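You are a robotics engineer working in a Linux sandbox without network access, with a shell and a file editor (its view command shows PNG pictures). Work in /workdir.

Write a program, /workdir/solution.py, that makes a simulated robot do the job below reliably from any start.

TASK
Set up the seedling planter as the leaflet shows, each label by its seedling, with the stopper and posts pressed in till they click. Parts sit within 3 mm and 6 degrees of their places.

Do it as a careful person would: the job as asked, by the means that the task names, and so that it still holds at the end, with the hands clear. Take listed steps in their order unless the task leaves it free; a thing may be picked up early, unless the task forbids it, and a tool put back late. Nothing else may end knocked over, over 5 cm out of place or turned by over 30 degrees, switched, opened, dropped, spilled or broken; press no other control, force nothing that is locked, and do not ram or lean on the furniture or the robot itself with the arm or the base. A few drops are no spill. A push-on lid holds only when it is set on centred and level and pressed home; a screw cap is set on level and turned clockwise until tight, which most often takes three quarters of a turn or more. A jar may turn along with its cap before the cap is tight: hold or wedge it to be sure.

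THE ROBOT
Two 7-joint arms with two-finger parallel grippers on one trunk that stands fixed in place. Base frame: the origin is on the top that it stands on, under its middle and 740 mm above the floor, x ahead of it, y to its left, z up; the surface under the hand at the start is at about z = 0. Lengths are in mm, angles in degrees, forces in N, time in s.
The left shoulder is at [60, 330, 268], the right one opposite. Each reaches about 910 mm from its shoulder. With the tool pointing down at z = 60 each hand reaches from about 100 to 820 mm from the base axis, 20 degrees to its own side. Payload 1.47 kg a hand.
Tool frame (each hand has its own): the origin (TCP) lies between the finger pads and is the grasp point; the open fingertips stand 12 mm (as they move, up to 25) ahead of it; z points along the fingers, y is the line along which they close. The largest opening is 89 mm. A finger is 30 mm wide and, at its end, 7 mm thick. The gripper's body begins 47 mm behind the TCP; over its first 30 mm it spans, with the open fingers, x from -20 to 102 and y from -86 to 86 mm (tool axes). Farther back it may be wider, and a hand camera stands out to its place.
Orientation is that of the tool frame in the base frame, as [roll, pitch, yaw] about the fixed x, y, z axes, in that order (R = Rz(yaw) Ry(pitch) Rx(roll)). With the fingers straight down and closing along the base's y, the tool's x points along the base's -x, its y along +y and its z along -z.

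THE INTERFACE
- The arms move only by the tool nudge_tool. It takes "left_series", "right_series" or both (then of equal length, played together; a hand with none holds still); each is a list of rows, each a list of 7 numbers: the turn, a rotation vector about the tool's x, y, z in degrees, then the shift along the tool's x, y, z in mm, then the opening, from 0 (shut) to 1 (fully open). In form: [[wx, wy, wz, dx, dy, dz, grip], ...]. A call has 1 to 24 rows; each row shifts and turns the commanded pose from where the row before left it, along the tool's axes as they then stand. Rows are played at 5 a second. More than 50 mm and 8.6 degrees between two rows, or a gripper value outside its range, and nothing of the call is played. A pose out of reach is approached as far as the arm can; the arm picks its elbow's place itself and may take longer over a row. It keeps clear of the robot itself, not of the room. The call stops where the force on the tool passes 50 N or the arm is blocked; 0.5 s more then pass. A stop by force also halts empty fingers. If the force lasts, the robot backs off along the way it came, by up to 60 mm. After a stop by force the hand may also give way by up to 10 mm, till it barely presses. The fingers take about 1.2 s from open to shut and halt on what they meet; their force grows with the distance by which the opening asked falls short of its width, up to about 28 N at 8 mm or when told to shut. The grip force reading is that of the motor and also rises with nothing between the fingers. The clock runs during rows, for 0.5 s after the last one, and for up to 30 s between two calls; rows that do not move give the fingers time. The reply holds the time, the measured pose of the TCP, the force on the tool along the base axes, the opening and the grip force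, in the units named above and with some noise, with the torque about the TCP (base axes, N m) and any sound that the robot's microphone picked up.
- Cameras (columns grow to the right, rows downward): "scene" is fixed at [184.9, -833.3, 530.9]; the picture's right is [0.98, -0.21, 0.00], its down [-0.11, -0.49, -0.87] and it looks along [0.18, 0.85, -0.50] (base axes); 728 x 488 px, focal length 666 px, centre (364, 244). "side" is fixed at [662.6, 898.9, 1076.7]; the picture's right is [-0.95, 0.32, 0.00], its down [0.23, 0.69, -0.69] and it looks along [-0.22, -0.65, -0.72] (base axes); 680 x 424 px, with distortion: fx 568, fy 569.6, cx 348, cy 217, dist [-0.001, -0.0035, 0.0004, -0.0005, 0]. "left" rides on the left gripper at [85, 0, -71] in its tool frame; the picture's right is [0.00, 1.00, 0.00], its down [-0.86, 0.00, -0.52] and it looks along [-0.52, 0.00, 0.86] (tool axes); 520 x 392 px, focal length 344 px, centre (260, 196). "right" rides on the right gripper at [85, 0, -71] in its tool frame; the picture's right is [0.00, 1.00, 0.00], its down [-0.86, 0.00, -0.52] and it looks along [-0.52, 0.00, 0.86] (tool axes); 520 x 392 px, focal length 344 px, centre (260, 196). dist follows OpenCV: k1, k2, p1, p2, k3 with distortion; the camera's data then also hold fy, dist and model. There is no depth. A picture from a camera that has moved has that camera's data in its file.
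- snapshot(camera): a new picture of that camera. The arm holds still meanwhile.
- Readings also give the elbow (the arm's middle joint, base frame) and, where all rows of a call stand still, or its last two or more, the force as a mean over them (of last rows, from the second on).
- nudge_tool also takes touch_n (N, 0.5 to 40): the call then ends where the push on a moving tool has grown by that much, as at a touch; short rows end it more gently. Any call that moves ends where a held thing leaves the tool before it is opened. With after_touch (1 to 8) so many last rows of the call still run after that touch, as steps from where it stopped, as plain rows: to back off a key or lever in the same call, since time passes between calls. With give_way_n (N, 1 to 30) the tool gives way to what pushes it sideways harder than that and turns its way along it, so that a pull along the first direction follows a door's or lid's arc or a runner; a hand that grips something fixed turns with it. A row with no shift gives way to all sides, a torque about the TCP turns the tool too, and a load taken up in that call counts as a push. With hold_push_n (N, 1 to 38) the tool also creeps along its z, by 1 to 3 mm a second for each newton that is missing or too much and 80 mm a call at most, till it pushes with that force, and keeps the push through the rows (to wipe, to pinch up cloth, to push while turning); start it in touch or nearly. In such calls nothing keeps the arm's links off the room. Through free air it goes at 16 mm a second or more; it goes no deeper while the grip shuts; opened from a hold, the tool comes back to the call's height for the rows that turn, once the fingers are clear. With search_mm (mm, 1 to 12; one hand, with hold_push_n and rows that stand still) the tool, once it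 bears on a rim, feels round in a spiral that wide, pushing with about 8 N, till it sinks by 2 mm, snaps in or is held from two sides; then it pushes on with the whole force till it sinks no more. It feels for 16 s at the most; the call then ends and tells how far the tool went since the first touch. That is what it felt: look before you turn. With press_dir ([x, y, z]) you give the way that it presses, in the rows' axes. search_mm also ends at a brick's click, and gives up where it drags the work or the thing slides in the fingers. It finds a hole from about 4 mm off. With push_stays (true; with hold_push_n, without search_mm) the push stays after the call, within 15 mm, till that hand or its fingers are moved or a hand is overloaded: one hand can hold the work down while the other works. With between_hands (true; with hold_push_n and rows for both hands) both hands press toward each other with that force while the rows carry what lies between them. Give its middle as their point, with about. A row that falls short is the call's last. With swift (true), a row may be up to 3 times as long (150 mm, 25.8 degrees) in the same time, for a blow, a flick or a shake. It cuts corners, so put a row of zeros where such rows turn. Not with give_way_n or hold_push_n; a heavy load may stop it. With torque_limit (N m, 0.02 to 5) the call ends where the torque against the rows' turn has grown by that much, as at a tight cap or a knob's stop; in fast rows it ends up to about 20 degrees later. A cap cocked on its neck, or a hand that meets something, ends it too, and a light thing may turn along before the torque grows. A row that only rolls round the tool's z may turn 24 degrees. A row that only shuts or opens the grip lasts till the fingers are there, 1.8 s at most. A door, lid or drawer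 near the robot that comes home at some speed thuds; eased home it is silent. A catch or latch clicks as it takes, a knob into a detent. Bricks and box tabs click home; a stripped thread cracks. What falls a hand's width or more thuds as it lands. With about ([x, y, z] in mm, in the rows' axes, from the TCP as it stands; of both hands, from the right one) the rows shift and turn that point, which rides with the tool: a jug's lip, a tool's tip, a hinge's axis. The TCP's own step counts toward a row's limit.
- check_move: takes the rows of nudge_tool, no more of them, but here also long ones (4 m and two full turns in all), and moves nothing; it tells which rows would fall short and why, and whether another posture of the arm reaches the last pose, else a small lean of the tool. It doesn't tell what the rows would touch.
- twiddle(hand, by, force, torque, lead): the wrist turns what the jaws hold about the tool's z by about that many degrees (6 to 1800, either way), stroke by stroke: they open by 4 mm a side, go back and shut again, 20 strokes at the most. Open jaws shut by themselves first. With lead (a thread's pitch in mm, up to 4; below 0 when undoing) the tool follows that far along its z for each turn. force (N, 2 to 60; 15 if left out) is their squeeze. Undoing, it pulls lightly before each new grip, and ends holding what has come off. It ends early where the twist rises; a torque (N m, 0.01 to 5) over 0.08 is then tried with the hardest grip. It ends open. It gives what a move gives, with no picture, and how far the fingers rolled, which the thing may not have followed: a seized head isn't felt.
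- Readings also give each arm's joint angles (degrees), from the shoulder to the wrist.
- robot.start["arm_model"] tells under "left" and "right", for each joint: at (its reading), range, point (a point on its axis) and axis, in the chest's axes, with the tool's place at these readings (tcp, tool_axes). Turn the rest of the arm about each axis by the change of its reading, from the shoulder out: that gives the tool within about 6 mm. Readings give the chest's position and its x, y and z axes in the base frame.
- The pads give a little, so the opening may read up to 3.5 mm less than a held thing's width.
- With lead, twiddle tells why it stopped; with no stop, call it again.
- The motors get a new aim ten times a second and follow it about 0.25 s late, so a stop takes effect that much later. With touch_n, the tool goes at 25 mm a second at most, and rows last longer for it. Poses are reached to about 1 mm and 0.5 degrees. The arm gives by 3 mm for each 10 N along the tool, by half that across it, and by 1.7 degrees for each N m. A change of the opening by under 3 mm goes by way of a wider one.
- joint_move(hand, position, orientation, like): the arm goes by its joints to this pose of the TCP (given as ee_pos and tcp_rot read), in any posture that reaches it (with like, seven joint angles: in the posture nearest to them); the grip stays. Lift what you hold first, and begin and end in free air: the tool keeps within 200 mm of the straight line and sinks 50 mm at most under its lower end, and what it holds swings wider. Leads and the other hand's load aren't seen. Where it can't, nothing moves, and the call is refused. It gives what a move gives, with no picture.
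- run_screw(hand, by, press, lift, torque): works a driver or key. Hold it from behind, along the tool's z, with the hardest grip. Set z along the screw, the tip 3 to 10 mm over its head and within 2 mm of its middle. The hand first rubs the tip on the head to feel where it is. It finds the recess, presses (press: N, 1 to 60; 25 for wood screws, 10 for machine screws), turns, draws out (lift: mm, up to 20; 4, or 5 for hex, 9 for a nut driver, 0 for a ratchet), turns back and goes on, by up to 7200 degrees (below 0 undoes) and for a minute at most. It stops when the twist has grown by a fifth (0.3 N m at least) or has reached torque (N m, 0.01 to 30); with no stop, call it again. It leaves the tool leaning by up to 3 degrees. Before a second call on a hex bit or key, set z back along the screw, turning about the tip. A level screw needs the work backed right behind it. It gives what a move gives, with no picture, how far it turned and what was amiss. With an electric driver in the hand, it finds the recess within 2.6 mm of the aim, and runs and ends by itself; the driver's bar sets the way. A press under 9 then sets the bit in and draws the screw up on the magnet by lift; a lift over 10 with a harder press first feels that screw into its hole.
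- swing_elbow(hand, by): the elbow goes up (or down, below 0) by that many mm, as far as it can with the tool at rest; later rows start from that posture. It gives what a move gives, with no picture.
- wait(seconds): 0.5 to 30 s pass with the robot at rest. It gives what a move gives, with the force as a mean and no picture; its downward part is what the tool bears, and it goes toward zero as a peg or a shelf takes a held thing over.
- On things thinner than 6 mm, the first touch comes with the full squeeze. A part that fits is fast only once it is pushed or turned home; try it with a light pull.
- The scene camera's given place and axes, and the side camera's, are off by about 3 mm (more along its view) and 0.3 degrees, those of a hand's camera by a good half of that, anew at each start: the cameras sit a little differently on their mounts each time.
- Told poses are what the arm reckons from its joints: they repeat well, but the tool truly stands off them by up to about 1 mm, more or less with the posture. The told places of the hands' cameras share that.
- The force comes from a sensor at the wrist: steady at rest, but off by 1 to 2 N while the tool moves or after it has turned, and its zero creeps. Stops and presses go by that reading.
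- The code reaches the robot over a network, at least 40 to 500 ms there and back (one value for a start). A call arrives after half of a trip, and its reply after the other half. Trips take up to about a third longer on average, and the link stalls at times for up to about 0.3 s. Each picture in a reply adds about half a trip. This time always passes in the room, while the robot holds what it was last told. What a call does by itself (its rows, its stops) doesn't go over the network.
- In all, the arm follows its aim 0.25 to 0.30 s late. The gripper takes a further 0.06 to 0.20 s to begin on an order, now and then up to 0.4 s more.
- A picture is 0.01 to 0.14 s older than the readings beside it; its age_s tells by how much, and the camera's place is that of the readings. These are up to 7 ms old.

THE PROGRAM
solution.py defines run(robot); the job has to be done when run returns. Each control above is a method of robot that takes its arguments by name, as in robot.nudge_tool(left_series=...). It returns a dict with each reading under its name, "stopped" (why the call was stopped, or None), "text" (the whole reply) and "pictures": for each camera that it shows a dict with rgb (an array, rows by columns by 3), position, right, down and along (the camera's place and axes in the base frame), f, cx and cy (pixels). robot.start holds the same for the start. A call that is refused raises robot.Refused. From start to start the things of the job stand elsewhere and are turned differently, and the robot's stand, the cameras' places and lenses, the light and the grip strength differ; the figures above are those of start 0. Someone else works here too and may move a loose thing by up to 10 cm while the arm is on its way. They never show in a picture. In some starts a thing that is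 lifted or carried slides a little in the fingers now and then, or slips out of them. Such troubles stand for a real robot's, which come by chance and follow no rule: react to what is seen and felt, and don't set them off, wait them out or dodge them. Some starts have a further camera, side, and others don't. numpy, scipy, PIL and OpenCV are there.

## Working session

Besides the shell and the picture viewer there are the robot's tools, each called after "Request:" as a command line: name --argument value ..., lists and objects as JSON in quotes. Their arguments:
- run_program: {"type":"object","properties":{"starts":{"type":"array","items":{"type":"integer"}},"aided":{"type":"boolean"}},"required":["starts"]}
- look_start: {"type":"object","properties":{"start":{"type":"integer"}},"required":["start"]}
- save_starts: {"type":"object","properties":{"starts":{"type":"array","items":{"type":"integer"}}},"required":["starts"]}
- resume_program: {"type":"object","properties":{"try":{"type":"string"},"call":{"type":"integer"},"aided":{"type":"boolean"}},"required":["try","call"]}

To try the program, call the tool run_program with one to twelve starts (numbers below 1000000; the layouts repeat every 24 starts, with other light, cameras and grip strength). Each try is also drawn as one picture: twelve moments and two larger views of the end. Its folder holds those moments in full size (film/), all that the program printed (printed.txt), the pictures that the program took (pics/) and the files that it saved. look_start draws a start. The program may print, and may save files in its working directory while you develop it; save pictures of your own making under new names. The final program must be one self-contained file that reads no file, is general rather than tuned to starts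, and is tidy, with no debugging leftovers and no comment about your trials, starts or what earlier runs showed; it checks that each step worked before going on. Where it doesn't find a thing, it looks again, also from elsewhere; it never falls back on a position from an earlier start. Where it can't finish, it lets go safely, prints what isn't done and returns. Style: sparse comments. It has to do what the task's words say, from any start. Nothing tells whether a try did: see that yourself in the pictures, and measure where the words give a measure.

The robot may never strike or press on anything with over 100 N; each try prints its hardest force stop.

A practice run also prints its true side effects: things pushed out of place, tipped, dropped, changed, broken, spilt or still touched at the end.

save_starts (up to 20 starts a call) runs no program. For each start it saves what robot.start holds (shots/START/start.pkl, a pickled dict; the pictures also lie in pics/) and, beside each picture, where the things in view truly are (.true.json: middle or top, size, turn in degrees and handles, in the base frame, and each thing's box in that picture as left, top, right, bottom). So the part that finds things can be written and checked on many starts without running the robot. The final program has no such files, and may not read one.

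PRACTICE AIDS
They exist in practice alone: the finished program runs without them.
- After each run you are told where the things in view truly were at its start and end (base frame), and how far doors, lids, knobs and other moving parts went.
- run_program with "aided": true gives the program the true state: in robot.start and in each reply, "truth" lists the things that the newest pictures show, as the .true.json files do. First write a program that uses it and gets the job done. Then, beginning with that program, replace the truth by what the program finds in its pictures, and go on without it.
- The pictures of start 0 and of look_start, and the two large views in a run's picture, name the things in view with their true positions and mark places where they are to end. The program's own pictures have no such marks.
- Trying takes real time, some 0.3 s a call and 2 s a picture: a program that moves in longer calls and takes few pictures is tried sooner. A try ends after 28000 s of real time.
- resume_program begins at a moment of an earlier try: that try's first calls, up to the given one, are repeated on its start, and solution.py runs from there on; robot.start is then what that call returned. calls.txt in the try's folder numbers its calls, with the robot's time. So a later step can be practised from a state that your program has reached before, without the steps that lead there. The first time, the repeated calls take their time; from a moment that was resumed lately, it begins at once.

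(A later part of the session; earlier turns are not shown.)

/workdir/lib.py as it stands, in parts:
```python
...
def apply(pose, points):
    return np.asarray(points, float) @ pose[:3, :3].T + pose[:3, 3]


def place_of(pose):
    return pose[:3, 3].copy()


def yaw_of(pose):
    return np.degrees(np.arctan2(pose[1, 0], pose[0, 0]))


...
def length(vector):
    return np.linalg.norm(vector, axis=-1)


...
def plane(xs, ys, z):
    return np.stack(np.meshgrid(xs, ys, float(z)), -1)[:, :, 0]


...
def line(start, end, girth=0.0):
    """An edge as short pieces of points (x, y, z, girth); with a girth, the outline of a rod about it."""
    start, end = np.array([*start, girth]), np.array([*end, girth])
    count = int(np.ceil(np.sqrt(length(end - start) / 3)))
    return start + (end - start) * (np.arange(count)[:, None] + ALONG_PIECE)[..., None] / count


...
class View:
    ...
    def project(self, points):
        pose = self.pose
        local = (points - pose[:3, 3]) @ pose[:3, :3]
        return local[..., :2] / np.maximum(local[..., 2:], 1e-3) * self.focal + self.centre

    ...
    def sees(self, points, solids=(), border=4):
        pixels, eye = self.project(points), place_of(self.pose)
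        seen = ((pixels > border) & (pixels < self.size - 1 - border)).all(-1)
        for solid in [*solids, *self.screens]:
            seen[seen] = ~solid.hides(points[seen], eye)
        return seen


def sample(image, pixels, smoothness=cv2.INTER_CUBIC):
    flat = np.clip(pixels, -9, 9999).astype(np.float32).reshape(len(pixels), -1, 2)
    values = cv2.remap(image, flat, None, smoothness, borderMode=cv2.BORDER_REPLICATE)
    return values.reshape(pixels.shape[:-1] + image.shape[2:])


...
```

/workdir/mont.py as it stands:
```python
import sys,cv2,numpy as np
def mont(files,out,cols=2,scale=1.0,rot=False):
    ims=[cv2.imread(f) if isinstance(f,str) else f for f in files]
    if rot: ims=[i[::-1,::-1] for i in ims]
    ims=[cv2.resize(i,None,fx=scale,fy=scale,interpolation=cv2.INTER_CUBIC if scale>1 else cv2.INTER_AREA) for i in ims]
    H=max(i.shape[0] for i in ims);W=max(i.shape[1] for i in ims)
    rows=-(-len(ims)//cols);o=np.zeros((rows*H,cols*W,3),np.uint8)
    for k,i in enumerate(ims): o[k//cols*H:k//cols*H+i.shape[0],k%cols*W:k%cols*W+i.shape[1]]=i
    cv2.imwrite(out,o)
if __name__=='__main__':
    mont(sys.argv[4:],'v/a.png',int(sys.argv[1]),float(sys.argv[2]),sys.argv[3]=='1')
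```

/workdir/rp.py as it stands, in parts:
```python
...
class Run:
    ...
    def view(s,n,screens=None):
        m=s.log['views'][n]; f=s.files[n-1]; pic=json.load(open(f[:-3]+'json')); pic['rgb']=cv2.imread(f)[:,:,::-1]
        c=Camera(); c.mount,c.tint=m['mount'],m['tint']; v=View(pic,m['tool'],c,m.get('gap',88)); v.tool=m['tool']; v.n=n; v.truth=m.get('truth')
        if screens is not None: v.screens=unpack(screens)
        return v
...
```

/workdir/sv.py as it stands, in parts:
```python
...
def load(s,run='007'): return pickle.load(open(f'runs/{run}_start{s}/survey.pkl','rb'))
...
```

```bash
cd /workdir && cat src/70_scene.py dev_log.py dev_drop.py build.sh seg.sh rp.py
```

```text
# ---------------------------------------------------------------- keeping track of the table

WHOLE_TABLE, FAR_SIDE = ((-150, -850), (850, 850)), ((350, -850), (950, 850))
SWEEP = [(300, 640, 80, 31), (430, 430, 0, 31), (330, 150, -10, 0), (330, 130, -90, 31),
         (370, 170, -150, 0), (400, 400, -100, -10), (380, 380, 120, -10)]
SEARCH_SPOTS = grid((180, 470), (-480, -170, 170, 480), [0])


class Scene:
    def __init__(self, hands):
        self.hands = hands
        trough = Thing("trough", TROUGH, "clay")
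        deck = Thing("deck", DECK, "white", trough, shift(z=58))
        stopper = Thing("stopper", STOPPER, "blue", deck, shift(114, 12, 1))
        cups = [Thing("net cup", CUP, "black", deck, shift(x, 12, -30)) for x in BEDS.values()]
        seedlings = [Thing(f"{plant} seedling", SEEDLING, plant, cup, shift(z=4)) for plant, cup in zip(BEDS, cups)]
        self.labels = [Thing(f"{plant} label", LABEL, plant, deck, shift(x, -38, 11)) for plant, x in BEDS.items()]
        self.posts = [Thing("post", POST, "metal", trough, shift(x, 0, 64)) for x in ENDS]
        bar = Thing("light bar", BAR, "white", trough, shift(z=223.5))
        self.parts = [deck, stopper, *cups, *seedlings, *self.labels, *self.posts, bar]
        self.standing = [Thing("leaflet", LEAFLET, "white"), trough, deck, bar, Thing("label holder", LABEL_HOLDER, "wood"),
                         Thing("post holder", POST_HOLDER, "wood"), stopper, *cups, *seedlings]

    def others(self, *but):
        return [thing for thing in self.standing + self.posts + self.labels
                if thing.local is not None and thing not in but and thing.host not in self.hands]

    def solids(self, *but):
        return solids_of(self.others(*but))

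    def obstacles(self):
        """What a travelling arm keeps clear of; low things may have been moved anywhere."""
        all_known = all(thing.local is not None for thing in self.standing)
        return [TABLE.at(shift(z=CARRYING_HEIGHT - 20 if all_known else 190)), *self.solids()]

    def go(self, hand, pose, joints=None):
        hand.other.park(self.obstacles())
        hand.travel(pose, self.obstacles(), joints)

    def look(self, hand):
        view = hand.look()
        if hand.held:
            self.measure_load(hand, view)
            view.screens += hand.held.solids()
        return view

    def look_at(self, hand, points, distance, pitch, count):
        views = []
        hand.other.park(self.obstacles())
        for pose, joints in itertools.islice(vantages(hand, points, distance, pitch, self.obstacles()), count):
            with contextlib.suppress(NoWay):
                self.go(hand, pose, joints)
                views.append(self.look(hand))
        return views

    def sweep(self, hand, lap):
        views = []
        for x, y, yaw, pitch in SWEEP:
            with contextlib.suppress(NoWay):
                self.go(hand, looking_at([x - 50 * lap, (y + 30 * lap) * hand.side, 0], 520, (yaw + 35 * lap) * hand.side, pitch))
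                views.append(self.look(hand))
        return views

    def survey(self):
        for lap in range(3):
            views = []
            for hand in self.hands:
                own = self.sweep(hand, lap)
                if lap == 0:
                    hand.camera.calibrate(own, (330, 300 * hand.side))
                views += own
            missing = [thing.name for thing in self.standing
                       if not self.find_standing(thing, views, FAR_SIDE if thing.kind is LEAFLET else WHOLE_TABLE) and thing.local is None]
            if not missing:
                return
        raise Trouble("not found: " + ", ".join(missing))

    def find_standing(self, thing, views, area):
        """Looks in the views for a thing that stands on the table; returns whether it was found."""
        others = [other for other in self.others(thing) if not thing.carries(other)]
        kind, solids = thing.kind, solids_of(others)
        score, pose = search_standing(thing, views, area, others)
        if score < 0.78:
            return False
        if kind is TROUGH:
            forward = plate_is_in_front(pose, views, solids)
            if forward is None and thing.local is None:
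                return False
            if not (pose[:3, 0] @ thing.pose[:3, 0] > 0 if forward is None else forward):
                pose = pose @ turn(z=180)
        if kind is LABEL_HOLDER and pose[0, 1] < 0:
            pose = pose @ turn(z=180)
        if thing.local is None and not self.fill_holder(thing, pose, views, solids):
            return False
        thing.host, thing.local = None, pose
        return True

    def fill_holder(self, holder, pose, views, solids):
        """Finds what stands in a holder; returns whether it is all there."""
        slots = {}
        if holder.kind is LABEL_HOLDER:
            faces = {x: apply(pose, grid(x + np.arange(-14, 15, 7), [0], (25, 31, 38))) for x in (-80, 0, 80)}
            for label in self.labels:
                share, x = max((colour_share(label.colour, face, views, solids) or 0, x) for x, face in faces.items())
                slots[label] = share, shift(x, 0, 7)
        if holder.kind is POST_HOLDER:
            for post, x in zip(self.posts, (65, 0)):
                slots[post] = fit_edges(POST, pose @ shift(x, 0, 8), views, (1, 1, 1, 0.5, 0.5, 0.1), solids).share, shift(x, 0, 8)
        if any(share < 0.25 for share, _ in slots.values()):
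            return False
        for thing, (_, local) in slots.items():
            thing.host, thing.local = holder, local
        return True

    def seek(self, thing):
        """Finds a thing that was moved or fell, and whatever else has left its place near it."""
        last = place_of(thing.pose) * [1, 1, 0]
        for spot in [last, *sorted(SEARCH_SPOTS, key=lambda spot: length(spot - last))]:
            views = self.look_over(spot + grid((-120, 0, 120), (-120, 0, 120), [20]), 440)
            area = spot[:2] - 280, spot[:2] + 280
            self.review([other for other in self.others() if other.carries(thing)], views)
            if views and self.find_again(thing, views, area):
                return self.review(self.others(thing), views)
        raise Hopeless(f"the {thing.name} cannot be found")

    def look_over(self, points, distance):
        """Views of the points from three sides."""
        views = []
        hands = sorted(self.hands, key=lambda hand: length(hand.arm.shoulder - points.mean(0)) + 300 * bool(hand.held))
        for farther, hand in itertools.product((0, 60, 120), hands):
            if len(views) < 2:
                if not hand.held:
                    hand.set_gap(FULL_GAP)
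                views += self.look_at(hand, points, distance + farther, 0 if hand.held else 8, 3)
        return views

    def review(self, things, views):
        for thing in things:
            fit = fit_edges(thing.kind, thing.pose, views, standing_spread(thing.kind, 1), self.solids(thing))
            if fit.shown > 12 and fit.share < 0.4:
                self.find_again(thing, views, (thing.pose[:2, 3] - 220, thing.pose[:2, 3] + 220))

    def find_again(self, thing, views, area):
        """Looks for a thing in the views, then from close by; returns whether it was found."""
        if thing not in self.parts:
            return self.find_standing(thing, views, (area[0] - 100, area[1] + 100))
        kind, others = thing.kind, [other for other in self.others(thing) if not thing.carries(other)]
        hunches = [part.goal for part in self.parts if part.kind is kind and (part is thing or part.host is not part.base)]
        hunches += [pose for pose in (thing.taken_from, thing.pose) if pose is not None]
        score, pose = search_fallen(thing, views, area, others, hunches)
        if score < 0.65:
            return False
        middle = apply(pose, kind.middle)[:2]
        views = self.look_over(apply(pose, kind.points), 240 + 0.7 * kind.radius) or views
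        reach = kind.radius + 20
        score, pose = search_fallen(thing, views, (middle - reach, middle + reach), others, hunches, [pose])
        if score < 0.8:
            return False
        thing.host, thing.local, thing.fallen = None, pose, True
        if thing.is_seated():
            thing.rest_on(thing.base)
        return True

    def measure(self, thing, views):
        """Refines the pose of a thing, and of what carries it, from close by."""
        kind, solids = thing.kind, self.solids(thing)
        if thing.host and kind is not DECK:
            self.measure(thing.host, views)
            fit = fit_edges(kind, thing.pose, views, (0.5, 0.5, 0.3, 0.5, 0.5, 1), self.solids(thing))
            if fit.share > 0.4:
                thing.pose = fit.pose
            return
        for sideways in (2, 8):
            spread = standing_spread(kind, sideways)
            if thing.fallen and not thing.host:
                spread = sideways / 2, sideways / 2, 0.5, 0.5, 0.5, spread[5]
            fit = fit_edges(kind, thing.pose, views, spread, solids)
            if fit.shown < 8 and sideways == 2:
                return
            if fit.share > (0.35 if kind is POST else 0.5) and fit.found >= 6:
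                base = thing.host or thing
                base.pose = fit.pose @ inverse(thing.pose) @ base.pose
                return
        raise Lost(thing)

    def measure_load(self, hand, view):
        """Finds how a part sits in the fingers, in which it may have slid or swung; a label's swing does not show."""
        thing, kind, pads = hand.held, hand.held.kind, view.tool @ shift(z=15)
        askew = np.degrees(abs(hand.hold[1, 2]) * length(hand.hold[1, :2]))
        loose = 2, 0.6, 5, 0.5 + 0.6 * askew, 0.5 if kind is LABEL else 6, 0.4

        def fitted(spread, swing=0):
            return fit_edges(kind, pads @ turn(y=swing) @ shift(z=-15) @ hand.hold, [view], spread, self.solids(), pads)

        steady, slid = fitted((0.6, 0.6, 0.6, 0.5, 0.5, 0.4)), fitted(loose)
        if max(steady.share, slid.share) < 0.5 and kind is not LABEL:
            slid = max((fitted(loose, swing) for swing in range(-36, 37, 6)), key=lambda fit: fit.found * fit.share)
        apart = length(apply(slid.pose, kind.points) - apply(steady.pose, kind.points)).max()
        margin = 0 if apart > 2.2 else 0.1
        has_slid = slid.found >= max(steady.found * (1 + margin), 6) and slid.share > max(steady.share + margin, 0.4)
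        thing.local = inverse(view.tool) @ (slid if has_slid else steady).pose
        if has_slid:
            hand.hold = thing.local
import pickle, time, traceback, sys
np.set_printoptions(precision=2, suppress=True, linewidth=200)
_N = dict(call=0, pic=0); _FITS = []; _VIEWS = {}
def _logged(self, control, **a):
    hand = a.get('hand') or a.get('camera') or ('left' if 'left_series' in a else 'right' if 'right_series' in a else getattr(self, '_h', 'left'))
    self._h = hand
    opt = {k: v for k, v in a.items() if k not in ('hand', 'left_series', 'right_series', 'like', 'orientation', 'position', 'press_dir', 'seconds')}
    rows = a.get(hand + '_series')
    what = f"{len(rows)}x{np.sum(rows, 0)[:6].round(1)} g{rows[-1][6] * 88.7:.0f}" if rows else np.round(a.get('position', []), 1)
    try:
        L = getattr(self.real, control)(**a)
    except self.real.Refused as e:
        print('  # REFUSED', control, hand, what, np.round(a.get('like', [])), e); raise
    _N['call'] += 1
    if control == 'snapshot':
        _N['truth'] = L.get('truth')
        if 'heard' in L['text']: print('SNAPSHOT', L['text'])
        return L
    extra = [l for l in L['text'].split('\n') if not l.startswith(('left_', 'right_', 'chest', 'clock')) and 'joints allow' not in l]
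    print(f"  # {L['clock']} {control[:5]} {hand[0]} {what} {opt or ''} -> {L[hand + '_ee_pos']} {L[hand + '_tcp_rot']} F{L[hand + '_wrist_force']} T{L[hand + '_wrist_torque']} o{L[hand + '_opening']}/{L[hand + '_grasp_force']}", np.round(L[hand + '_joint angles']) if control == 'joint_move' else '', extra or '')
    return L
class _Proxy:
    def __init__(self, real): self.real, self.start, self.Refused, self._h = real, real.start, real.Refused, 'left'
    def __getattr__(self, control): return lambda **a: _logged(self, control, **a)
_KN = {id(v): k for k, v in list(globals().items()) if isinstance(v, Kind)}
_look = Hand.look
def _look2(self):
    v = _look(self); _N['pic'] += 1; v.n = _N['pic']; v.hand = self.name; _VIEWS[v.n] = v; v.truth = _N.get('truth'); v.gap = self.opening; print('PIC', v.n, self.name, 'call', _N['call']); return v
Hand.look = _look2
_fit = fit_edges
def _pack(solids): return [(s.low, s.high, s.rounding, s.pose) for s in solids]
def fit_edges(kind, pose, views, spread, solids=(), frame=None):
    out = _fit(kind, pose, views, spread, solids, frame); who = sys._getframe(1).f_code.co_name
    if not who.startswith('search'):
        F = shift(*apply(pose, kind.middle)) if frame is None else frame; d = inverse(F) @ out[0] @ inverse(pose) @ F
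        if who != 'review' or (out.shown > 12 and out.share < 0.5): print('FIT', len(_FITS), who, _KN[id(kind)], [v.n for v in views][:3], spread[0], place_of(d).round(1), turn_of(d).round(1), round(out.share, 2), out.found)
        _FITS.append(dict(kind=_KN[id(kind)], who=who, pose=pose, views=[v.n for v in views], screens=[_pack(v.screens) for v in views], spread=spread, solids=_pack(solids), frame=frame, out=tuple(out)))
    return out
def _searching(inner):
    def outer(thing, views, area, others, *more):
        out = inner(thing, views, area, others, *more)
        print('SEARCH', len(_FITS), thing.name, [v.n for v in views][:3], round(out[0], 2), *([apply(out[1], thing.kind.middle).round(), round(yaw_of(out[1])), round(tilt_of(out[1]))] if out[0] else []),
              *{str((t['centre'], t['yaw'], t['tilt'])) for v in views for t in v.truth or () if more and t['name'].endswith(thing.name)})
        _FITS.append(dict(who=inner.__name__, name=thing.name, kind=_KN[id(thing.kind)], colour=thing.colour, more=more, area=area, views=[v.n for v in views], screens=[_pack(v.screens) for v in views], others=[(_KN[id(o.kind)], o.colour, o.pose) for o in others], out=out))
        return out
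    return outer
search_standing, search_fallen = _searching(search_standing), _searching(search_fallen)
_lower = Job.lower
def _lower2(self, hand, goal, offset):
    print('LOWER', _KN[id(hand.held.kind)], hand.name, np.round(offset, 1), place_of(goal).round(1), 'tool', (place_of(goal @ inverse(hand.held.local)) + UP * hand.camera.table).round(1)); return _lower(self, hand, goal, offset)
Job.lower = _lower2
_plan = plan_carry
def plan_carry(hands, kind, pose, goal, solids):
    out = _plan(hands, kind, pose, goal, solids)
    print('PLAN', len(_FITS), _KN[id(kind)], *[s and f"{s.hand.name} c{s.cost:.0f} g{[g is s.grip for g in kind.holds].index(True)} w{s.grip.width} r{s.room:.0f} t{180 - tilt_of(s.tool):.0f}" for s in out])
    _FITS.append(dict(who='plan', kind=_KN[id(kind)], pose=pose, goal=goal, solids=_pack(solids)))
    return out
_run = run
def run(robot):
    try: _run(_Proxy(robot))
    except Exception: print('EXC', traceback.format_exc())
    pickle.dump(dict(fits=_FITS, views={n: dict(hand=v.hand, tool=v.tool, mount=v.camera.mount, tint=v.camera.tint, gap=v.gap, truth=v.truth) for n, v in _VIEWS.items()}), open('log.pkl', 'wb'))
    print(' ' * 3000)
# dev only: opens the fingers during a carry to exercise the recovery; skips parts that fail
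_D = dict(left=None, seen=set(), dice=None, skip=set())
_CHANCE = {DECK: .4, STOPPER: .35, CUP: .25, SEEDLING: .25, LABEL: .3, POST: .25, BAR: .5}
_grasp = Hand.grasp
def _grasp2(self, thing, width):
    _grasp(self, thing, width)
    if _D['dice'] is None: _D['dice'] = np.random.default_rng(int(abs(np.sum(self.body.robot.start['left_ee_pos']) * 10)))
    if thing not in _D['seen'] and _D['dice'].random() < _CHANCE[thing.kind]: _D['left'] = [int(_D['dice'].choice([1, 2, 2, 2, 3, 3])), self, thing]
    _D['seen'].add(thing)
Hand.grasp = _grasp2
_bcall = Body.call
def _bcall2(self, control, **a):
    if _D['left']:
        _D['left'][0] -= 1
        n, hand, thing = _D['left']
        if n < 0 and hand.held:
            _D['left'] = None; g = min(1, (hand.opening + 14) / FULL_GAP); u = _D['dice'].uniform(.2, 1); rows = []
            if control == 'joint_move':
                way = (np.array(a['position']) - place_of(hand.pose)) * u; k = int(length(way) / 45) + 1
                rows = [[0, 0, 0, *map(float, way / k @ hand.pose[:3, :3]), 0] for _ in range(k)]
            elif control == 'nudge_tool' and hand.name + '_series' in a:
                rows = [list(r) for r in a[hand.name + '_series']]; rows = rows[:int(len(rows) * u) + 1]
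            for r in rows[-2:]: r[6] = g
            self.robot.nudge_tool(**{hand.name + '_series': rows[:20] + [[0] * 6 + [g]] * 4})
            print('DROP', thing.name, control, place_of(hand.pose).round())
            self.reading = self.robot.wait(seconds=0.5)
            raise Lost(hand.let_go(), "slipped out")
    return _bcall(self, control, **a)
Body.call = _bcall2
_install, _left = Job.install, Job.left_to_do
def _install2(self, thing):
    try: _install(self, thing)
    except Exception as e:
        print('Stopping (dev skip)', e, '' if isinstance(e, Hopeless) else traceback.format_exc()); _D['skip'].add(thing)
        if 'cannot be found' in str(e): thing.host, thing.local = None, shift(3000)
        for p in self.scene.parts:
            if p.base in _D['skip'] or (p.kind is BAR and thing.kind is POST): _D['skip'].add(p)
        self.withdraw()
Job.install = _install2
Job.left_to_do = lambda self: [p for p in _left(self) if p not in _D['skip']]
#!/bin/bash
cd /workdir; python3 - "$@" <<'P'
import sys,glob
parts=[open(f).read().strip('\n') for f in sorted(glob.glob('src/[0-9]*.py'))]
open('lib.py','w').write('\n\n\n'.join(parts)+'\n')
parts+=[open(f).read().strip('\n') for f in sys.argv[1:]]
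open('solution.py','w').write('\n\n\n'.join(parts)+'\n')
P
python3 -m py_compile solution.py
#!/bin/bash
# seg.sh run from to [regex] [width]
sed -n "/$2/,/$3/{p;/$3/q}" runs/$1/printed.txt > /tmp/seg.txt; python3 lg.py /tmp/seg.txt "${4:-.}" ${5:-170}
from data import *
import glob,json,lib
def unpack(S): return [Solid(*s) for s in S]
class Run:
    def __init__(s,name):
        s.dir=glob.glob(f'/workdir/runs/*{name}')[-1] if '_' in name else sorted(glob.glob(f'/workdir/runs/*start{name}'))[-1]; s.log=pickle.load(open(s.dir+'/log.pkl','rb')); s.fits=s.log['fits']
        s.files=[f for f in sorted(glob.glob(s.dir+'/pics/*.png'),key=lambda f:int(f.split('/')[-1].split('_')[0])) if '/000_' not in f]
    def view(s,n,screens=None):
        m=s.log['views'][n]; f=s.files[n-1]; pic=json.load(open(f[:-3]+'json')); pic['rgb']=cv2.imread(f)[:,:,::-1]
        c=Camera(); c.mount,c.tint=m['mount'],m['tint']; v=View(pic,m['tool'],c,m.get('gap',88)); v.tool=m['tool']; v.n=n; v.truth=m.get('truth')
        if screens is not None: v.screens=unpack(screens)
        return v
    def views(s,i): F=s.fits[i]; return [s.view(n,sc) for n,sc in zip(F['views'],F['screens'])]
    def args(s,i): F=s.fits[i]; return [getattr(lib,F['kind']),F['pose'],s.views(i),F['spread'],unpack(F['solids']),F['frame']]
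    def sargs(s,i):
        F=s.fits[i]; O=[]
        for k,c,p in F['others']: O.append(Thing(k,getattr(lib,k),c)); O[-1].local=p
        return [Thing('x',getattr(lib,F['kind']),F['colour']),s.views(i),F['area'],O,*F.get('more',[])]
    def show(s,i,size=400,**k):
        F=s.fits[i]; p=F['out'][1] if F['who'].startswith('search') else F['out'][0]
        return [draw(v,getattr(lib,F['kind']),p,unpack(F.get('solids',[])),size,**k) for v in s.views(i)[:3]]
```

```bash
cd /workdir && grep -n -v '^  #' runs/017_start111/printed.txt | grep -v '^PIC' | sed -n '/PLAN .* POST/,$p' | cut -c1-220 | head -80
```

```text
733:PLAN 191 POST left c4 g0 w16 r43 t0 left c3 g0 w16 r80 t0
740:PIC 91 left call 571
741:FIT 192 measure POST_HOLDER [91] 2 [ 0.4  0.1 -0. ] [ 0.  -0.   0.1] 0.89 25
742:FIT 193 measure POST [91] 0.5 [0. 0. 0.] [ 0. -0.  0.] 1.0 42
746:PIC 92 left call 575
747:FIT 194 measure POST_HOLDER [92] 2 [ 0.1  0.  -0. ] [ 0. -0.  0.] 0.85 23
748:FIT 195 measure POST [92] 0.5 [-0.  -0.1 -0. ] [ 0. -0. -0.] 0.88 37
756:DROP post joint_move [500. 324. 280.]
759:Setting the post: the post slipped out.
763:PIC 93 left call 588
766:PIC 94 left call 591
769:PIC 95 left call 594
770:SEARCH 196 post [93, 94, 95] 1.11 [594. 117.   9.] -85 90 ([329.0, 601.0, 95.0], -91.0, 9) ([592.0, 116.0, 8.0], -175.0, 90)
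774:PIC 96 left call 598
777:PIC 97 left call 601
780:PIC 98 left call 604
781:SEARCH 197 post [96, 97, 98] 1.11 [595. 117.  10.] 96 92 ([329.0, 601.0, 95.0], -91.0, 9) ([592.0, 116.0, 8.0], -175.0, 90)
782:PLAN 215 POST None None
783:Stopping (dev skip) no hand has room to take the post 
786:The post is in place.
787:PLAN 216 POST left c3 g0 w16 r80 t0 left c3 g0 w16 r80 t0
791:PIC 99 left call 610
792:FIT 217 measure POST_HOLDER [99] 2 [-0.2  0.2  0. ] [-0. -0. -0.] 0.89 33
793:FIT 218 measure POST [99] 0.5 [ 0.3  0.2 -0. ] [ 0.1 -0.   0. ] 0.12 5
797:PIC 100 left call 614
798:FIT 219 measure POST_HOLDER [100] 2 [0.2 0.1 0. ] [-0.  -0.  -0.1] 0.5 19
799:FIT 220 measure POST_HOLDER [100] 8 [0.2 0.1 0. ] [-0.  -0.  -0.1] 0.5 19
800:Setting the post: the post holder is not where it was.
805:PIC 101 left call 619
808:PIC 102 left call 622
811:PIC 103 left call 625
812:SEARCH 221 post holder [101, 102, 103] 1.5 [325. 589.  10.] 3 0
813:FIT 235 review POST [101, 102, 103] 1 [0.  0.7 0.2] [ 0. -0.  0.] 0.2 25
814:SEARCH 236 post [101, 102, 103] 0.63 [128. 375.  71.] -80 62 ([329.0, 601.0, 95.0], -91.0, 9) ([592.0, 116.0, 8.0], -175.0, 90)
815:PLAN 240 POST left c3 g0 w16 r80 t0 left c3 g0 w16 r80 t0
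819:PIC 104 left call 629
820:FIT 241 measure POST_HOLDER [104] 2 [-0.1  0.2  0.1] [-0.  -0.  -0.1] 0.87 34
821:FIT 242 measure POST [104] 0.5 [-0.1  0.4 -0. ] [0.1 0.  0. ] 0.07 3
825:PIC 105 left call 633
826:FIT 243 measure POST_HOLDER [105] 2 [ 0.3 -0.5  0.2] [-0.  0. -0.] 0.9 36
827:FIT 244 measure POST [105] 0.5 [-0.4  0.6 -0.1] [-0.3 -0.1  0. ] 0.05 2
832:Setting the post: the post is not between the fingers.
838:PIC 106 left call 643
841:PIC 107 left call 646
844:PIC 108 left call 649
845:SEARCH 246 post [106, 107, 108] 0.63 [115. 390.  75.] -95 127 ([592.0, 116.0, 8.0], -175.0, 90) ([334.0, 597.0, 95.0], -83.0, 9)
849:PIC 109 left call 653
852:PIC 110 left call 656
855:PIC 111 left call 659
856:SEARCH 248 post [109, 110, 111] 0.0 ([592.0, 116.0, 8.0], -175.0, 90) ([334.0, 597.0, 95.0], -83.0, 9)
860:PIC 112 left call 663
863:PIC 113 left call 666
866:PIC 114 left call 669
867:SEARCH 250 post [112, 113, 114] 0.59 [742. 578. 140.] -37 36 ([592.0, 116.0, 8.0], -175.0, 90) ([334.0, 597.0, 95.0], -83.0, 9)
871:PIC 115 left call 673
874:PIC 116 left call 676
877:PIC 117 left call 679
878:SEARCH 252 post [115, 116, 117] 0.55 [ 87. 363. 123.] -33 175 ([592.0, 116.0, 8.0], -175.0, 90) ([334.0, 597.0, 95.0], -83.0, 9)
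882:PIC 118 left call 683
885:PIC 119 left call 686
888:PIC 120 left call 689
889:SEARCH 254 post [118, 119, 120] 0.54 [667.  40. 100.] 158 130 ([592.0, 116.0, 8.0], -175.0, 90) ([334.0, 597.0, 95.0], -83.0, 9)
896:PIC 121 right call 696
899:PIC 122 right call 699
902:PIC 123 right call 702
903:SEARCH 256 post [121, 122, 123] 0.22 [411.  37. 153.] -78 0 ([592.0, 116.0, 8.0], -175.0, 90) ([334.0, 597.0, 95.0], -83.0, 9)
907:PIC 124 right call 706
910:PIC 125 right call 709
913:PIC 126 right call 712
914:SEARCH 258 post [124, 125, 126] 0.87 [742. -70.  85.] -84 85 ([592.0, 116.0, 8.0], -175.0, 90) ([334.0, 597.0, 95.0], -83.0, 9)
923:SEARCH 259 post [124, 125, 126] 0.9 [786. -65.  50.] 86 87 ([592.0, 116.0, 8.0], -175.0, 90) ([334.0, 597.0, 95.0], -83.0, 9)
924:FIT 273 review POST [124, 125, 126] 1 [-0.3  0.5  0. ] [-0.  -0.  -0.4] 0.44 28
925:PLAN 277 POST right c27 g6 w16 r42 t15 left c3 g0 w16 r80 t0
929:Setting the post: the right arm was stopped on its way: stopped (right hand): the force on the tool passed its limit at 140 N (the readings are from after the stop); the commanded pose is now the measured one.
930:PLAN 278 POST right c27 g6 w16 r42 t15 left c3 g0 w16 r80 t0
933:Setting the post: the right arm was stopped on its way: stopped (right hand): the force on the tool passed its limit at 124 N (the readings are from after the stop); the commanded pose is now the measured one.
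934:PLAN 279 POST right c27 g6 w16 r42 t15 left c3 g0 w16 r80 t0
937:Setting the post: the right arm was stopped on its way: stopped (right hand): the force on the tool passed its limit at 50 N (the readings are from after the stop); the commanded pose is now the measured one.
938:PLAN 280 POST right c27 g6 w16 r42 t15 left c3 g0 w16 r80 t0
941:Setting the post: the right arm was stopped on its way: stopped (right hand): the force on the tool passed its limit at 50 N (the readings are from after the stop); the commanded pose is now the measured one.
```

```bash
cd /workdir && cat data.py | head -60; cat > t_a.py <<'E'
from rp import *
r=Run('017_start111')
ims=[r.view(n).rgb for n in (99,101,102,103,124,125)]
mont(ims,'v/a.png',3)
E
./py t_a.py; sed -n 923,945p runs/017_start111/printed.txt | cut -c1-330
```

```text
from lib import *
import pickle,os,time
from mont import mont
np.set_printoptions(precision=2,suppress=True,linewidth=170)
exec(open('dev_truth.py').read())
RUNS=['007_start%d'%s for s in(5,7,10,16,19,20,21,23)]+['008_start%d'%s for s in(0,1,14)]
def told(pic):
    T=shift(*pic['position']); T[:3,:3]=Rotation.from_matrix(np.array([pic['right'],pic['down'],pic['along']]).T).as_matrix(); return T
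HANDS=('left','right'); SIDE=dict(left=1,right=-1)
def views(run):
    d=pickle.load(open(f'runs/{run}/survey.pkl','rb')); out=[]; cal=pickle.load(open(f'runs/{run}/cal.pkl','rb'))
    for h in HANDS:
        cam=Camera(); cam.mount,cam.table=cal[h]; vs=[]
        for s in d['shots']:
            if s['hand']==h:
                v=View(s['pic'],shift(z=-cam.table)@s['pose'],cam,s['gap']); v.tag=s.get('tag','survey'); v.hand=h; v.truth=s['truth']; v.joints=s['joints']; vs.append(v)
        cam.tint=np.median([v.grey/v.grey[1] for v in vs if v.tag=='survey'],0); out+=vs
    return out
def all_true(VS): return true_things({(t['name'],tuple(np.round(np.array(t['centre'])/3))):t for s in VS for t in s.truth}.values())
def six(T): return np.r_[place_of(T),turn_of(T)]
def draw(v,kind,pose,solids=(),size=480,pad=12,box=None,gamma=.8):
    P=kind.visible_edges(pose,v,solids); uv=v.project(P)
    if box is None:
        if not len(P): return np.zeros((size,size,3),np.uint8)
        lo,hi=uv.min((0,1))-pad,uv.max((0,1))+pad; c=(lo+hi)/2; w=(hi-lo).max()
    else: c,w=np.array(box[:2]),box[2]
    k=size/w; g=(np.arange(size)-size/2)/k
    im=(255*(sample(v.rgb,np.stack(np.meshgrid(g+c[0],g+c[1]),-1)).clip(0,255)/255)**gamma).astype(np.uint8)[:,:,::-1].copy()
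    for p in ((uv-c)*k+size/2)[:,1::2].reshape(-1,2): cv2.circle(im,tuple(np.rint(p*8).astype(int).tolist()),6,(255,255,0),-1,cv2.LINE_AA,3)
    return im
NAMES=['planter deck','filler stopper']+['net cup']*3+[n+' seedling' for n in BEDS]+[n+' label' for n in BEDS]+['lamp post']*2+['grow light bar']
def target(v,name=None):
    T=true_things(v.truth); name=name or NAMES[int(v.tag.split()[0])]
    c=[t for t in T if t.name==name]
    if not c: return None,None
    t=min(c,key=lambda t:length(place_of(t.pose)[:2]-place_of(v.tool)[:2]))
    return t,[s for o in T if o is not t for s in o.solids()]
SEARCH 259 post [124, 125, 126] 0.9 [786. -65.  50.] 86 87 ([592.0, 116.0, 8.0], -175.0, 90) ([334.0, 597.0, 95.0], -83.0, 9)
FIT 273 review POST [124, 125, 126] 1 [-0.3  0.5  0. ] [-0.  -0.  -0.4] 0.44 28
PLAN 277 POST right c27 g6 w16 r42 t15 left c3 g0 w16 r80 t0
  # 1264.3 nudge r 1x[0. 0. 0. 0. 0. 0.] g34  -> [70.3, -720.0, 440.1] [-179.9, -0.1, -88.2] F[0.0, -1.1, -0.2] T[0.17, 0.02, 0.0] o33.6/0.1  
  # 1267.4 joint r [ 555.1 -669.6  340.2]  -> [554.5, -669.7, 340.4] [-177.6, -8.0, -92.2] F[0.2, -1.2, -0.2] T[0.17, 0.04, 0.0] o33.6/0.1 [-31.  20.  -2.  74.  -5.  80.  60.] 
  # 1269.6 joint r [758.3 -70.5 154.5]  -> [768.4, -316.6, 240.1] [-162.4, -3.9, -94.1] F[0.1, 5.0, -4.1] T[-0.32, -0.2, -0.11] o33.6/0.0 [ 3. 36. -1. 71. -6. 57. 99.] ['stops so far: 1, the hardest at 140 N', 'stopped (right hand): the force on the tool passed its limit at 140 N (the readings are from after the stop); the comma
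Setting the post: the right arm was stopped on its way: stopped (right hand): the force on the tool passed its limit at 140 N (the readings are from after the stop); the commanded pose is now the measured one.
PLAN 278 POST right c27 g6 w16 r42 t15 left c3 g0 w16 r80 t0
  # 1273.2 nudge r 1x[0. 0. 0. 0. 0. 0.] g34  -> [770.7, -318.0, 247.4] [-162.6, -5.0, -94.6] F[0.5, -1.2, -0.5] T[0.18, 0.04, 0.04] o33.6/0.1  ['stops so far: 1, the hardest at 140 N']
  # 1274.5 joint r [758.3 -70.5 154.5]  -> [771.6, -301.7, 242.6] [-160.7, -3.4, -96.6] F[-4.7, 0.4, -4.4] T[-0.02, -0.44, 0.0] o33.6/0.1 [  5.  35.  -2.  72.  -7.  55. 103.] ['stops so far: 2, the hardest at 140 N', 'stopped (right hand): the force on the tool passed its limit at 124 N (the readings are from after the stop); th
Setting the post: the right arm was stopped on its way: stopped (right hand): the force on the tool passed its limit at 124 N (the readings are from after the stop); the commanded pose is now the measured one.
PLAN 279 POST right c27 g6 w16 r42 t15 left c3 g0 w16 r80 t0
  # 1277.3 nudge r 1x[0. 0. 0. 0. 0. 0.] g34  -> [773.8, -301.3, 241.5] [-161.8, -4.3, -96.6] F[0.3, -1.3, -0.6] T[0.19, 0.01, 0.05] o33.6/0.0  ['stops so far: 2, the hardest at 140 N']
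  # 1278.5 joint r [758.3 -70.5 154.5]  -> [774.1, -298.5, 241.8] [-161.6, -4.1, -96.9] F[0.2, -1.5, -0.5] T[0.21, 0.01, 0.05] o33.6/0.0 [  6.  37.  -2.  69.  -7.  57. 104.] ['stops so far: 3, the hardest at 140 N', 'stopped (right hand): the force on the tool passed its limit at 50 N (the readings are from after the stop); the 
Setting the post: the right arm was stopped on its way: stopped (right hand): the force on the tool passed its limit at 50 N (the readings are from after the stop); the commanded pose is now the measured one.
PLAN 280 POST right c27 g6 w16 r42 t15 left c3 g0 w16 r80 t0
  # 1281.3 nudge r 1x[0. 0. 0. 0. 0. 0.] g34  -> [774.2, -298.4, 240.5] [-161.7, -4.1, -96.9] F[0.1, -1.4, -0.7] T[0.2, -0.02, 0.05] o33.6/0.1  ['stops so far: 3, the hardest at 140 N']
  # 1282.4 joint r [758.3 -70.5 154.5]  -> [775.7, -292.2, 239.0] [-161.4, -3.7, -97.4] F[-0.5, -1.3, 0.0] T[0.18, -0.06, 0.06] o33.6/0.1 [  7.  37.  -2.  68.  -7.  57. 105.] ['stops so far: 4, the hardest at 140 N', 'stopped (right hand): the force on the tool passed its limit at 50 N (the readings are from after the stop); the
Setting the post: the right arm was stopped on its way: stopped (right hand): the force on the tool passed its limit at 50 N (the readings are from after the stop); the commanded pose is now the measured one.
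PLAN 281 POST right c27 g6 w16 r42 t15 left c3 g0 w16 r80 t0
  # 1285.2 nudge r 1x[0. 0. 0. 0. 0. 0.] g34  -> [775.1, -291.4, 237.5] [-161.8, -3.9, -97.4] F[0.1, -1.2, -0.6] T[0.18, -0.02, 0.04] o33.6/0.0  ['stops so far: 4, the hardest at 140 N']
  # 1286.4 joint r [758.3 -70.5 154.5]  -> [776.5, -290.1, 236.9] [-161.4, -3.6, -97.8] F[0.3, -0.9, -0.8] T[0.11, 0.02, 0.03] o33.6/0.1 [  7.  38.  -3.  68.  -7.  57. 105.] ['stops so far: 5, the hardest at 140 N', 'stopped (right hand): the force on the tool passed its limit at 50 N (the readings are from after the stop); the 
Setting the post: the right arm was stopped on its way: stopped (right hand): the force on the tool passed its limit at 50 N (the readings are from after the stop); the commanded pose is now the measured one.
```

View /workdir/v/a.png

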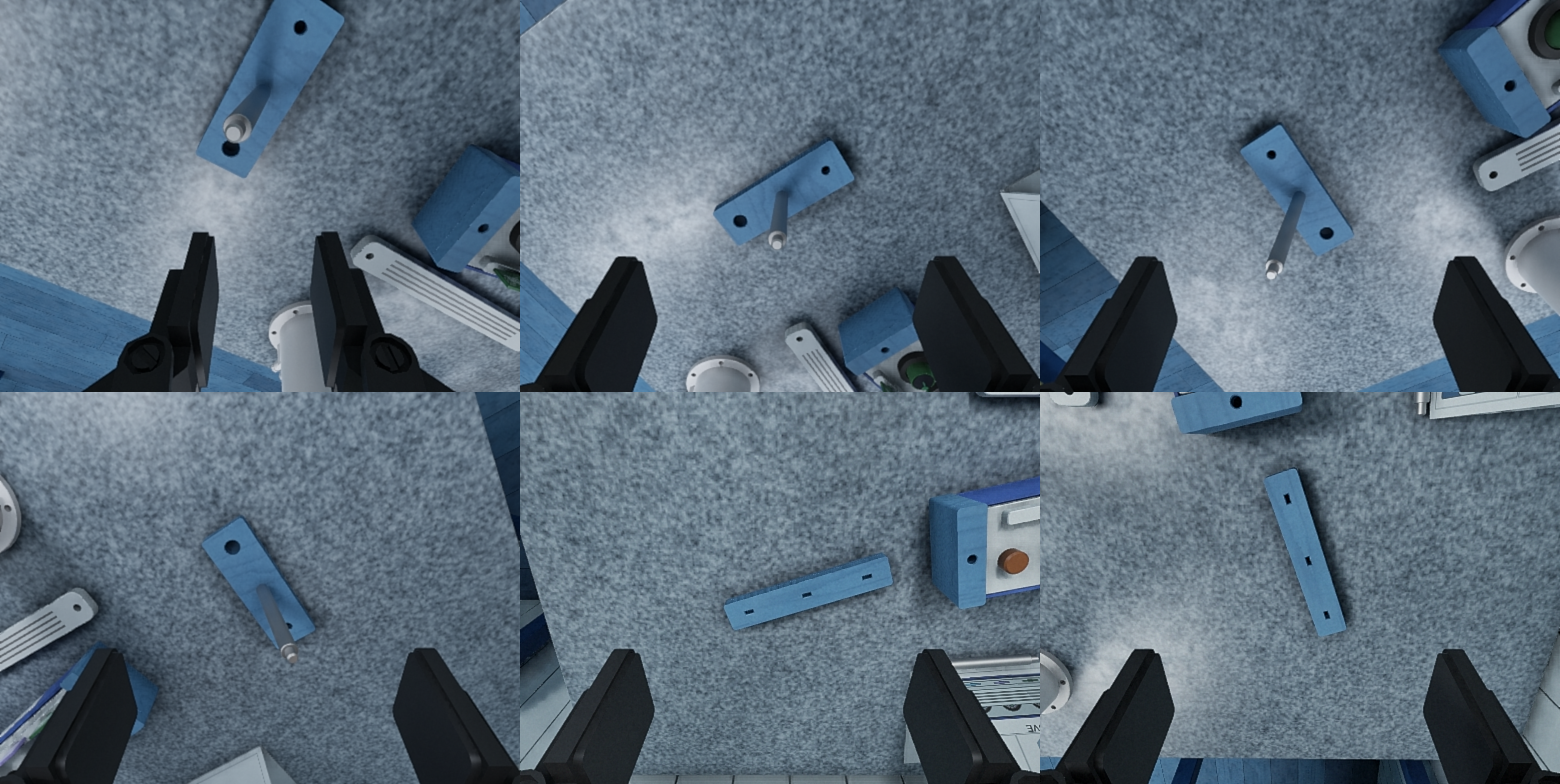

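```bash
cd /workdir; ls shots | tr '\n' ' '; cat dev_truth.py; cat mont.py; cat t_fall.py
```

```text
0 1 10 11 12 13 14 15 16 17 18 19 2 20 21 22 23 3 4 5 6 7 8 9 KINDS_T={'planter trough':TROUGH,'planter deck':DECK,'net cup':CUP,'seedling':SEEDLING,'label':LABEL,'grow light bar':BAR,'filler stopper':STOPPER,'lamp post':POST,'post holder':POST_HOLDER,'leaflet':LEAFLET,'label holder':LABEL_HOLDER}
def true_things(T):
    out=[]
    for t in T:
        k=KINDS_T.get(t['name']) or KINDS_T.get(t['name'].split()[-1])
        if k is None: continue
        out.append(Thing(t['name'],k,None)); out[-1].local=upright(*t['centre'][:2],t['foot_top_z'][0],t['yaw']+(90 if k is POST_HOLDER else 0))
        out[-1].tilt=t['tilt']
        if t['tilt']>170: out[-1].local=out[-1].local@shift(z=k.height)@turn(x=180)
    return out
def true_steps(things):
    N=lambda n:[t for t in things if t.name==n]
    tr,=N('planter trough'); dk,=N('planter deck'); cups=N('net cup')
    S=[(dk,tr,shift(z=58)),(N('filler stopper')[0],dk,shift(114,12,1))]
    S+=[(c,dk,shift(x,12,-30)) for c,x in zip(cups,BEDS.values())]
    S+=[(N(n+' seedling')[0],c,shift(z=4)) for c,n in zip(cups,BEDS)]
    S+=[(N(n+' label')[0],dk,shift(x,-38,11)) for n,x in BEDS.items()]
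    S+=[(p,tr,shift(x,0,64)) for p,x in zip(N('lamp post'),(157,-157))]
    return S+[(N('grow light bar')[0],tr,shift(z=223.5))]
import sys,cv2,numpy as np
def mont(files,out,cols=2,scale=1.0,rot=False):
    ims=[cv2.imread(f) if isinstance(f,str) else f for f in files]
    if rot: ims=[i[::-1,::-1] for i in ims]
    ims=[cv2.resize(i,None,fx=scale,fy=scale,interpolation=cv2.INTER_CUBIC if scale>1 else cv2.INTER_AREA) for i in ims]
    H=max(i.shape[0] for i in ims);W=max(i.shape[1] for i in ims)
    rows=-(-len(ims)//cols);o=np.zeros((rows*H,cols*W,3),np.uint8)
    for k,i in enumerate(ims): o[k//cols*H:k//cols*H+i.shape[0],k%cols*W:k%cols*W+i.shape[1]]=i
    cv2.imwrite(out,o)
if __name__=='__main__':
    mont(sys.argv[4:],'v/a.png',int(sys.argv[1]),float(sys.argv[2]),sys.argv[3]=='1')
from rp import *
import sys
# t_fall.py run [numbers]: re-runs logged fallen searches, prints against truth
R=Run(sys.argv[1]); ims=[]
for i in map(int,sys.argv[2:]) if sys.argv[2:] else [i for i,F in enumerate(R.fits) if F['who']=='search_fallen']:
    a=R.sargs(i); t=time.time(); s,p=search_fallen(*a); k=a[0].kind
    print(i,R.fits[i]['name'],round(s,2),apply(p,k.middle).round(1),round(yaw_of(p)),round(tilt_of(p)),'%.0fs'%(time.time()-t),*{str((t['centre'],t['yaw'],t['tilt'])) for v in a[1] for t in v.truth or () if t['name'].endswith(R.fits[i]['name'])})
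    ims+=[draw(v,k,p,solids_of(a[3]),300) for v in (a[1]*3)[:3]]
mont(ims,'v/a.png',3)
```

```bash
cd /workdir && python3 - <<'E'
import json,glob,numpy as np
for s in sorted(glob.glob('shots/*'),key=lambda s:int(s.split('/')[1])):
    T={}
    for f in glob.glob(s+'/pics/*.true.json'):
        d=json.load(open(f))
        d=d if isinstance(d,list) else d.get('things',d)
        for t in d: T[t['name'],tuple(t.get('centre',t.get('top')))]=t
    names=sorted({k[0] for k in T})
    if s.endswith('/0'): print(names); print([t for k,t in T.items() if 'leaflet' in k[0] or 'table' in k[0]])
    lf=[t for k,t in T.items() if 'leaflet' in k[0]]
    P=np.array([k[1] for k in T if 'leaflet' not in k[0] and 'table' not in k[0]])
    cam=json.load(open(s+'/pics/000_scene.json'))
    print(s,[(t.get('centre'),t['yaw']) for t in lf][:1],P[:,:2].min(0),P[:,:2].max(0),cam['position'])
E
```

```text
['basil label', 'basil seedling', 'filler stopper', 'grow light bar', 'lamp post', 'leaflet', 'net cup', 'planter deck', 'planter trough', 'radish label', 'radish seedling', 'squash label', 'squash seedling']
[{'name': 'leaflet', 'centre': [689.0, -20.0, 133.0], 'size': [420.0, 193.0, 265.0], 'yaw': -87.0, 'tilt': 0, 'foot_top_z': [0.0, 265.0], 'box': [0, 201, 349, 392]}]
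shots/0 [([689.0, -20.0, 133.0], -87.0)] [ 191. -389.] [531. 454.] [184.9, -833.3, 530.9]
shots/1 [] [ 151. -303.] [545. 537.] [772.1, -1090.5, 439.5]
shots/2 [] [  34. -338.] [518. 478.] [12.4, 1271.8, 557.8]
shots/3 [] [  76. -135.] [501. 721.] [671.4, 1096.4, 542.8]
shots/4 [] [  90. -292.] [540. 515.] [441.6, -832.7, 386.3]
shots/5 [] [  31. -540.] [512. 402.] [629.1, 787.0, 539.0]
shots/6 [] [  74. -338.] [478. 557.] [431.0, 1716.0, 793.8]
shots/7 [] [  70. -379.] [552. 548.] [514.9, 1034.2, 542.3]
shots/8 [] [  97. -514.] [562. 475.] [204.9, 949.9, 407.6]
shots/9 [] [ 181. -617.] [584. 304.] [44.5, -1394.1, 643.1]
shots/10 [] [ 114. -378.] [586. 535.] [82.8, 994.2, 492.2]
shots/11 [] [ 156. -515.] [616. 418.] [375.5, 845.2, 494.9]
shots/12 [] [  80. -276.] [476. 626.] [426.1, -713.6, 539.7]
shots/13 [([643.0, -118.0, 133.0], -97.0)] [ 145. -412.] [503. 456.] [271.7, -887.1, 488.4]
shots/14 [] [ 144. -540.] [460. 377.] [86.1, -991.7, 447.7]
shots/15 [] [  73. -210.] [505. 659.] [-175.3, 1379.3, 595.5]
shots/16 [] [  86. -218.] [547. 639.] [160.5, -697.7, 335.9]
shots/17 [] [  58. -216.] [530. 633.] [113.2, -760.9, 364.3]
shots/18 [([695.0, 12.0, 133.0], -85.0)] [ 202. -483.] [565. 401.] [-21.0, -963.9, 463.6]
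shots/19 [([593.0, -90.0, 133.0], -100.0)] [  97. -592.] [449. 318.] [109.8, -1195.7, 351.7]
shots/20 [] [  66. -275.] [484. 713.] [-209.6, 1495.1, 603.0]
shots/21 [([635.0, -227.0, 133.0], -83.0)] [  61. -512.] [462. 331.] [354.0, -1010.5, 419.2]
shots/22 [([628.0, -185.0, 133.0], -100.0)] [ 133. -626.] [451. 332.] [-1039.3, -1183.2, 652.1]
shots/23 [([666.0, -163.0, 133.0], -90.0)] [ 104. -596.] [523. 318.] [631.0, -1707.8, 849.9]
```

```bash
cd /workdir && cat > t_a.py <<'E'
from rp import *
ims=[]
for s in (108,109,110,111,112,114,115,116,117,118,119):
    r=Run('017_start%d'%s)
    F=[f for f in r.fits if f.get('name')=='leaflet'][0]; L=F['out'][1]
    xs,ys=np.arange(1100,-400,-5.),np.arange(1200,-1200,-5.)
    P=plane(xs,ys,0).transpose(1,0,2).copy(); acc=np.zeros(P.shape); w=np.zeros(P.shape[:2])+1e-30
    for n in F['views']:
        v=r.view(n); ok=v.sees(P)/length(P-place_of(v.pose))**6*1e12; acc+=sample(v.rgb,v.project(P))*ok[...,None]; w+=ok
    im=(acc/w[...,None]).clip(0,255).astype(np.uint8)[:,:,::-1].copy()
    c=apply(L,[[-210,-96,0],[210,-96,0],[210,96,0],[-210,96,0]]); cv2.polylines(im,[np.c_[(1200-c[:,1])/5,(1100-c[:,0])/5].astype(np.int32)],True,(0,0,255))
    for x in (0,800): cv2.line(im,(0,(1100-x)//5),(480,(1100-x)//5),(0,255,0))
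    print(s,place_of(L),yaw_of(L)); ims.append(im)
mont(ims,'v/a.png',3)
E
./py t_a.py
```

```text
108 [623.09 159.3    0.72] -95.38763880338827
109 [ 643.89 -102.56    0.41] -96.38029362152372
110 [ 649.36 -201.08    0.19] -85.60807700427782
111 [687.59 244.16   0.21] -84.96805075986751
112 [708.22 163.17  -0.23] -88.9939330739584
114 [695.87  17.06  -0.26] -85.40282045920276
115 [592.38 -92.74   1.12] -99.82549205286179
116 [657.83 289.55   0.42] -90.73760375970235
117 [ 635.23 -226.67    1.24] -83.21726668908777
118 [ 628.08 -181.72    0.96] -99.60498047095756
119 [ 665.84 -163.03    0.7 ] -89.59623358087033
```

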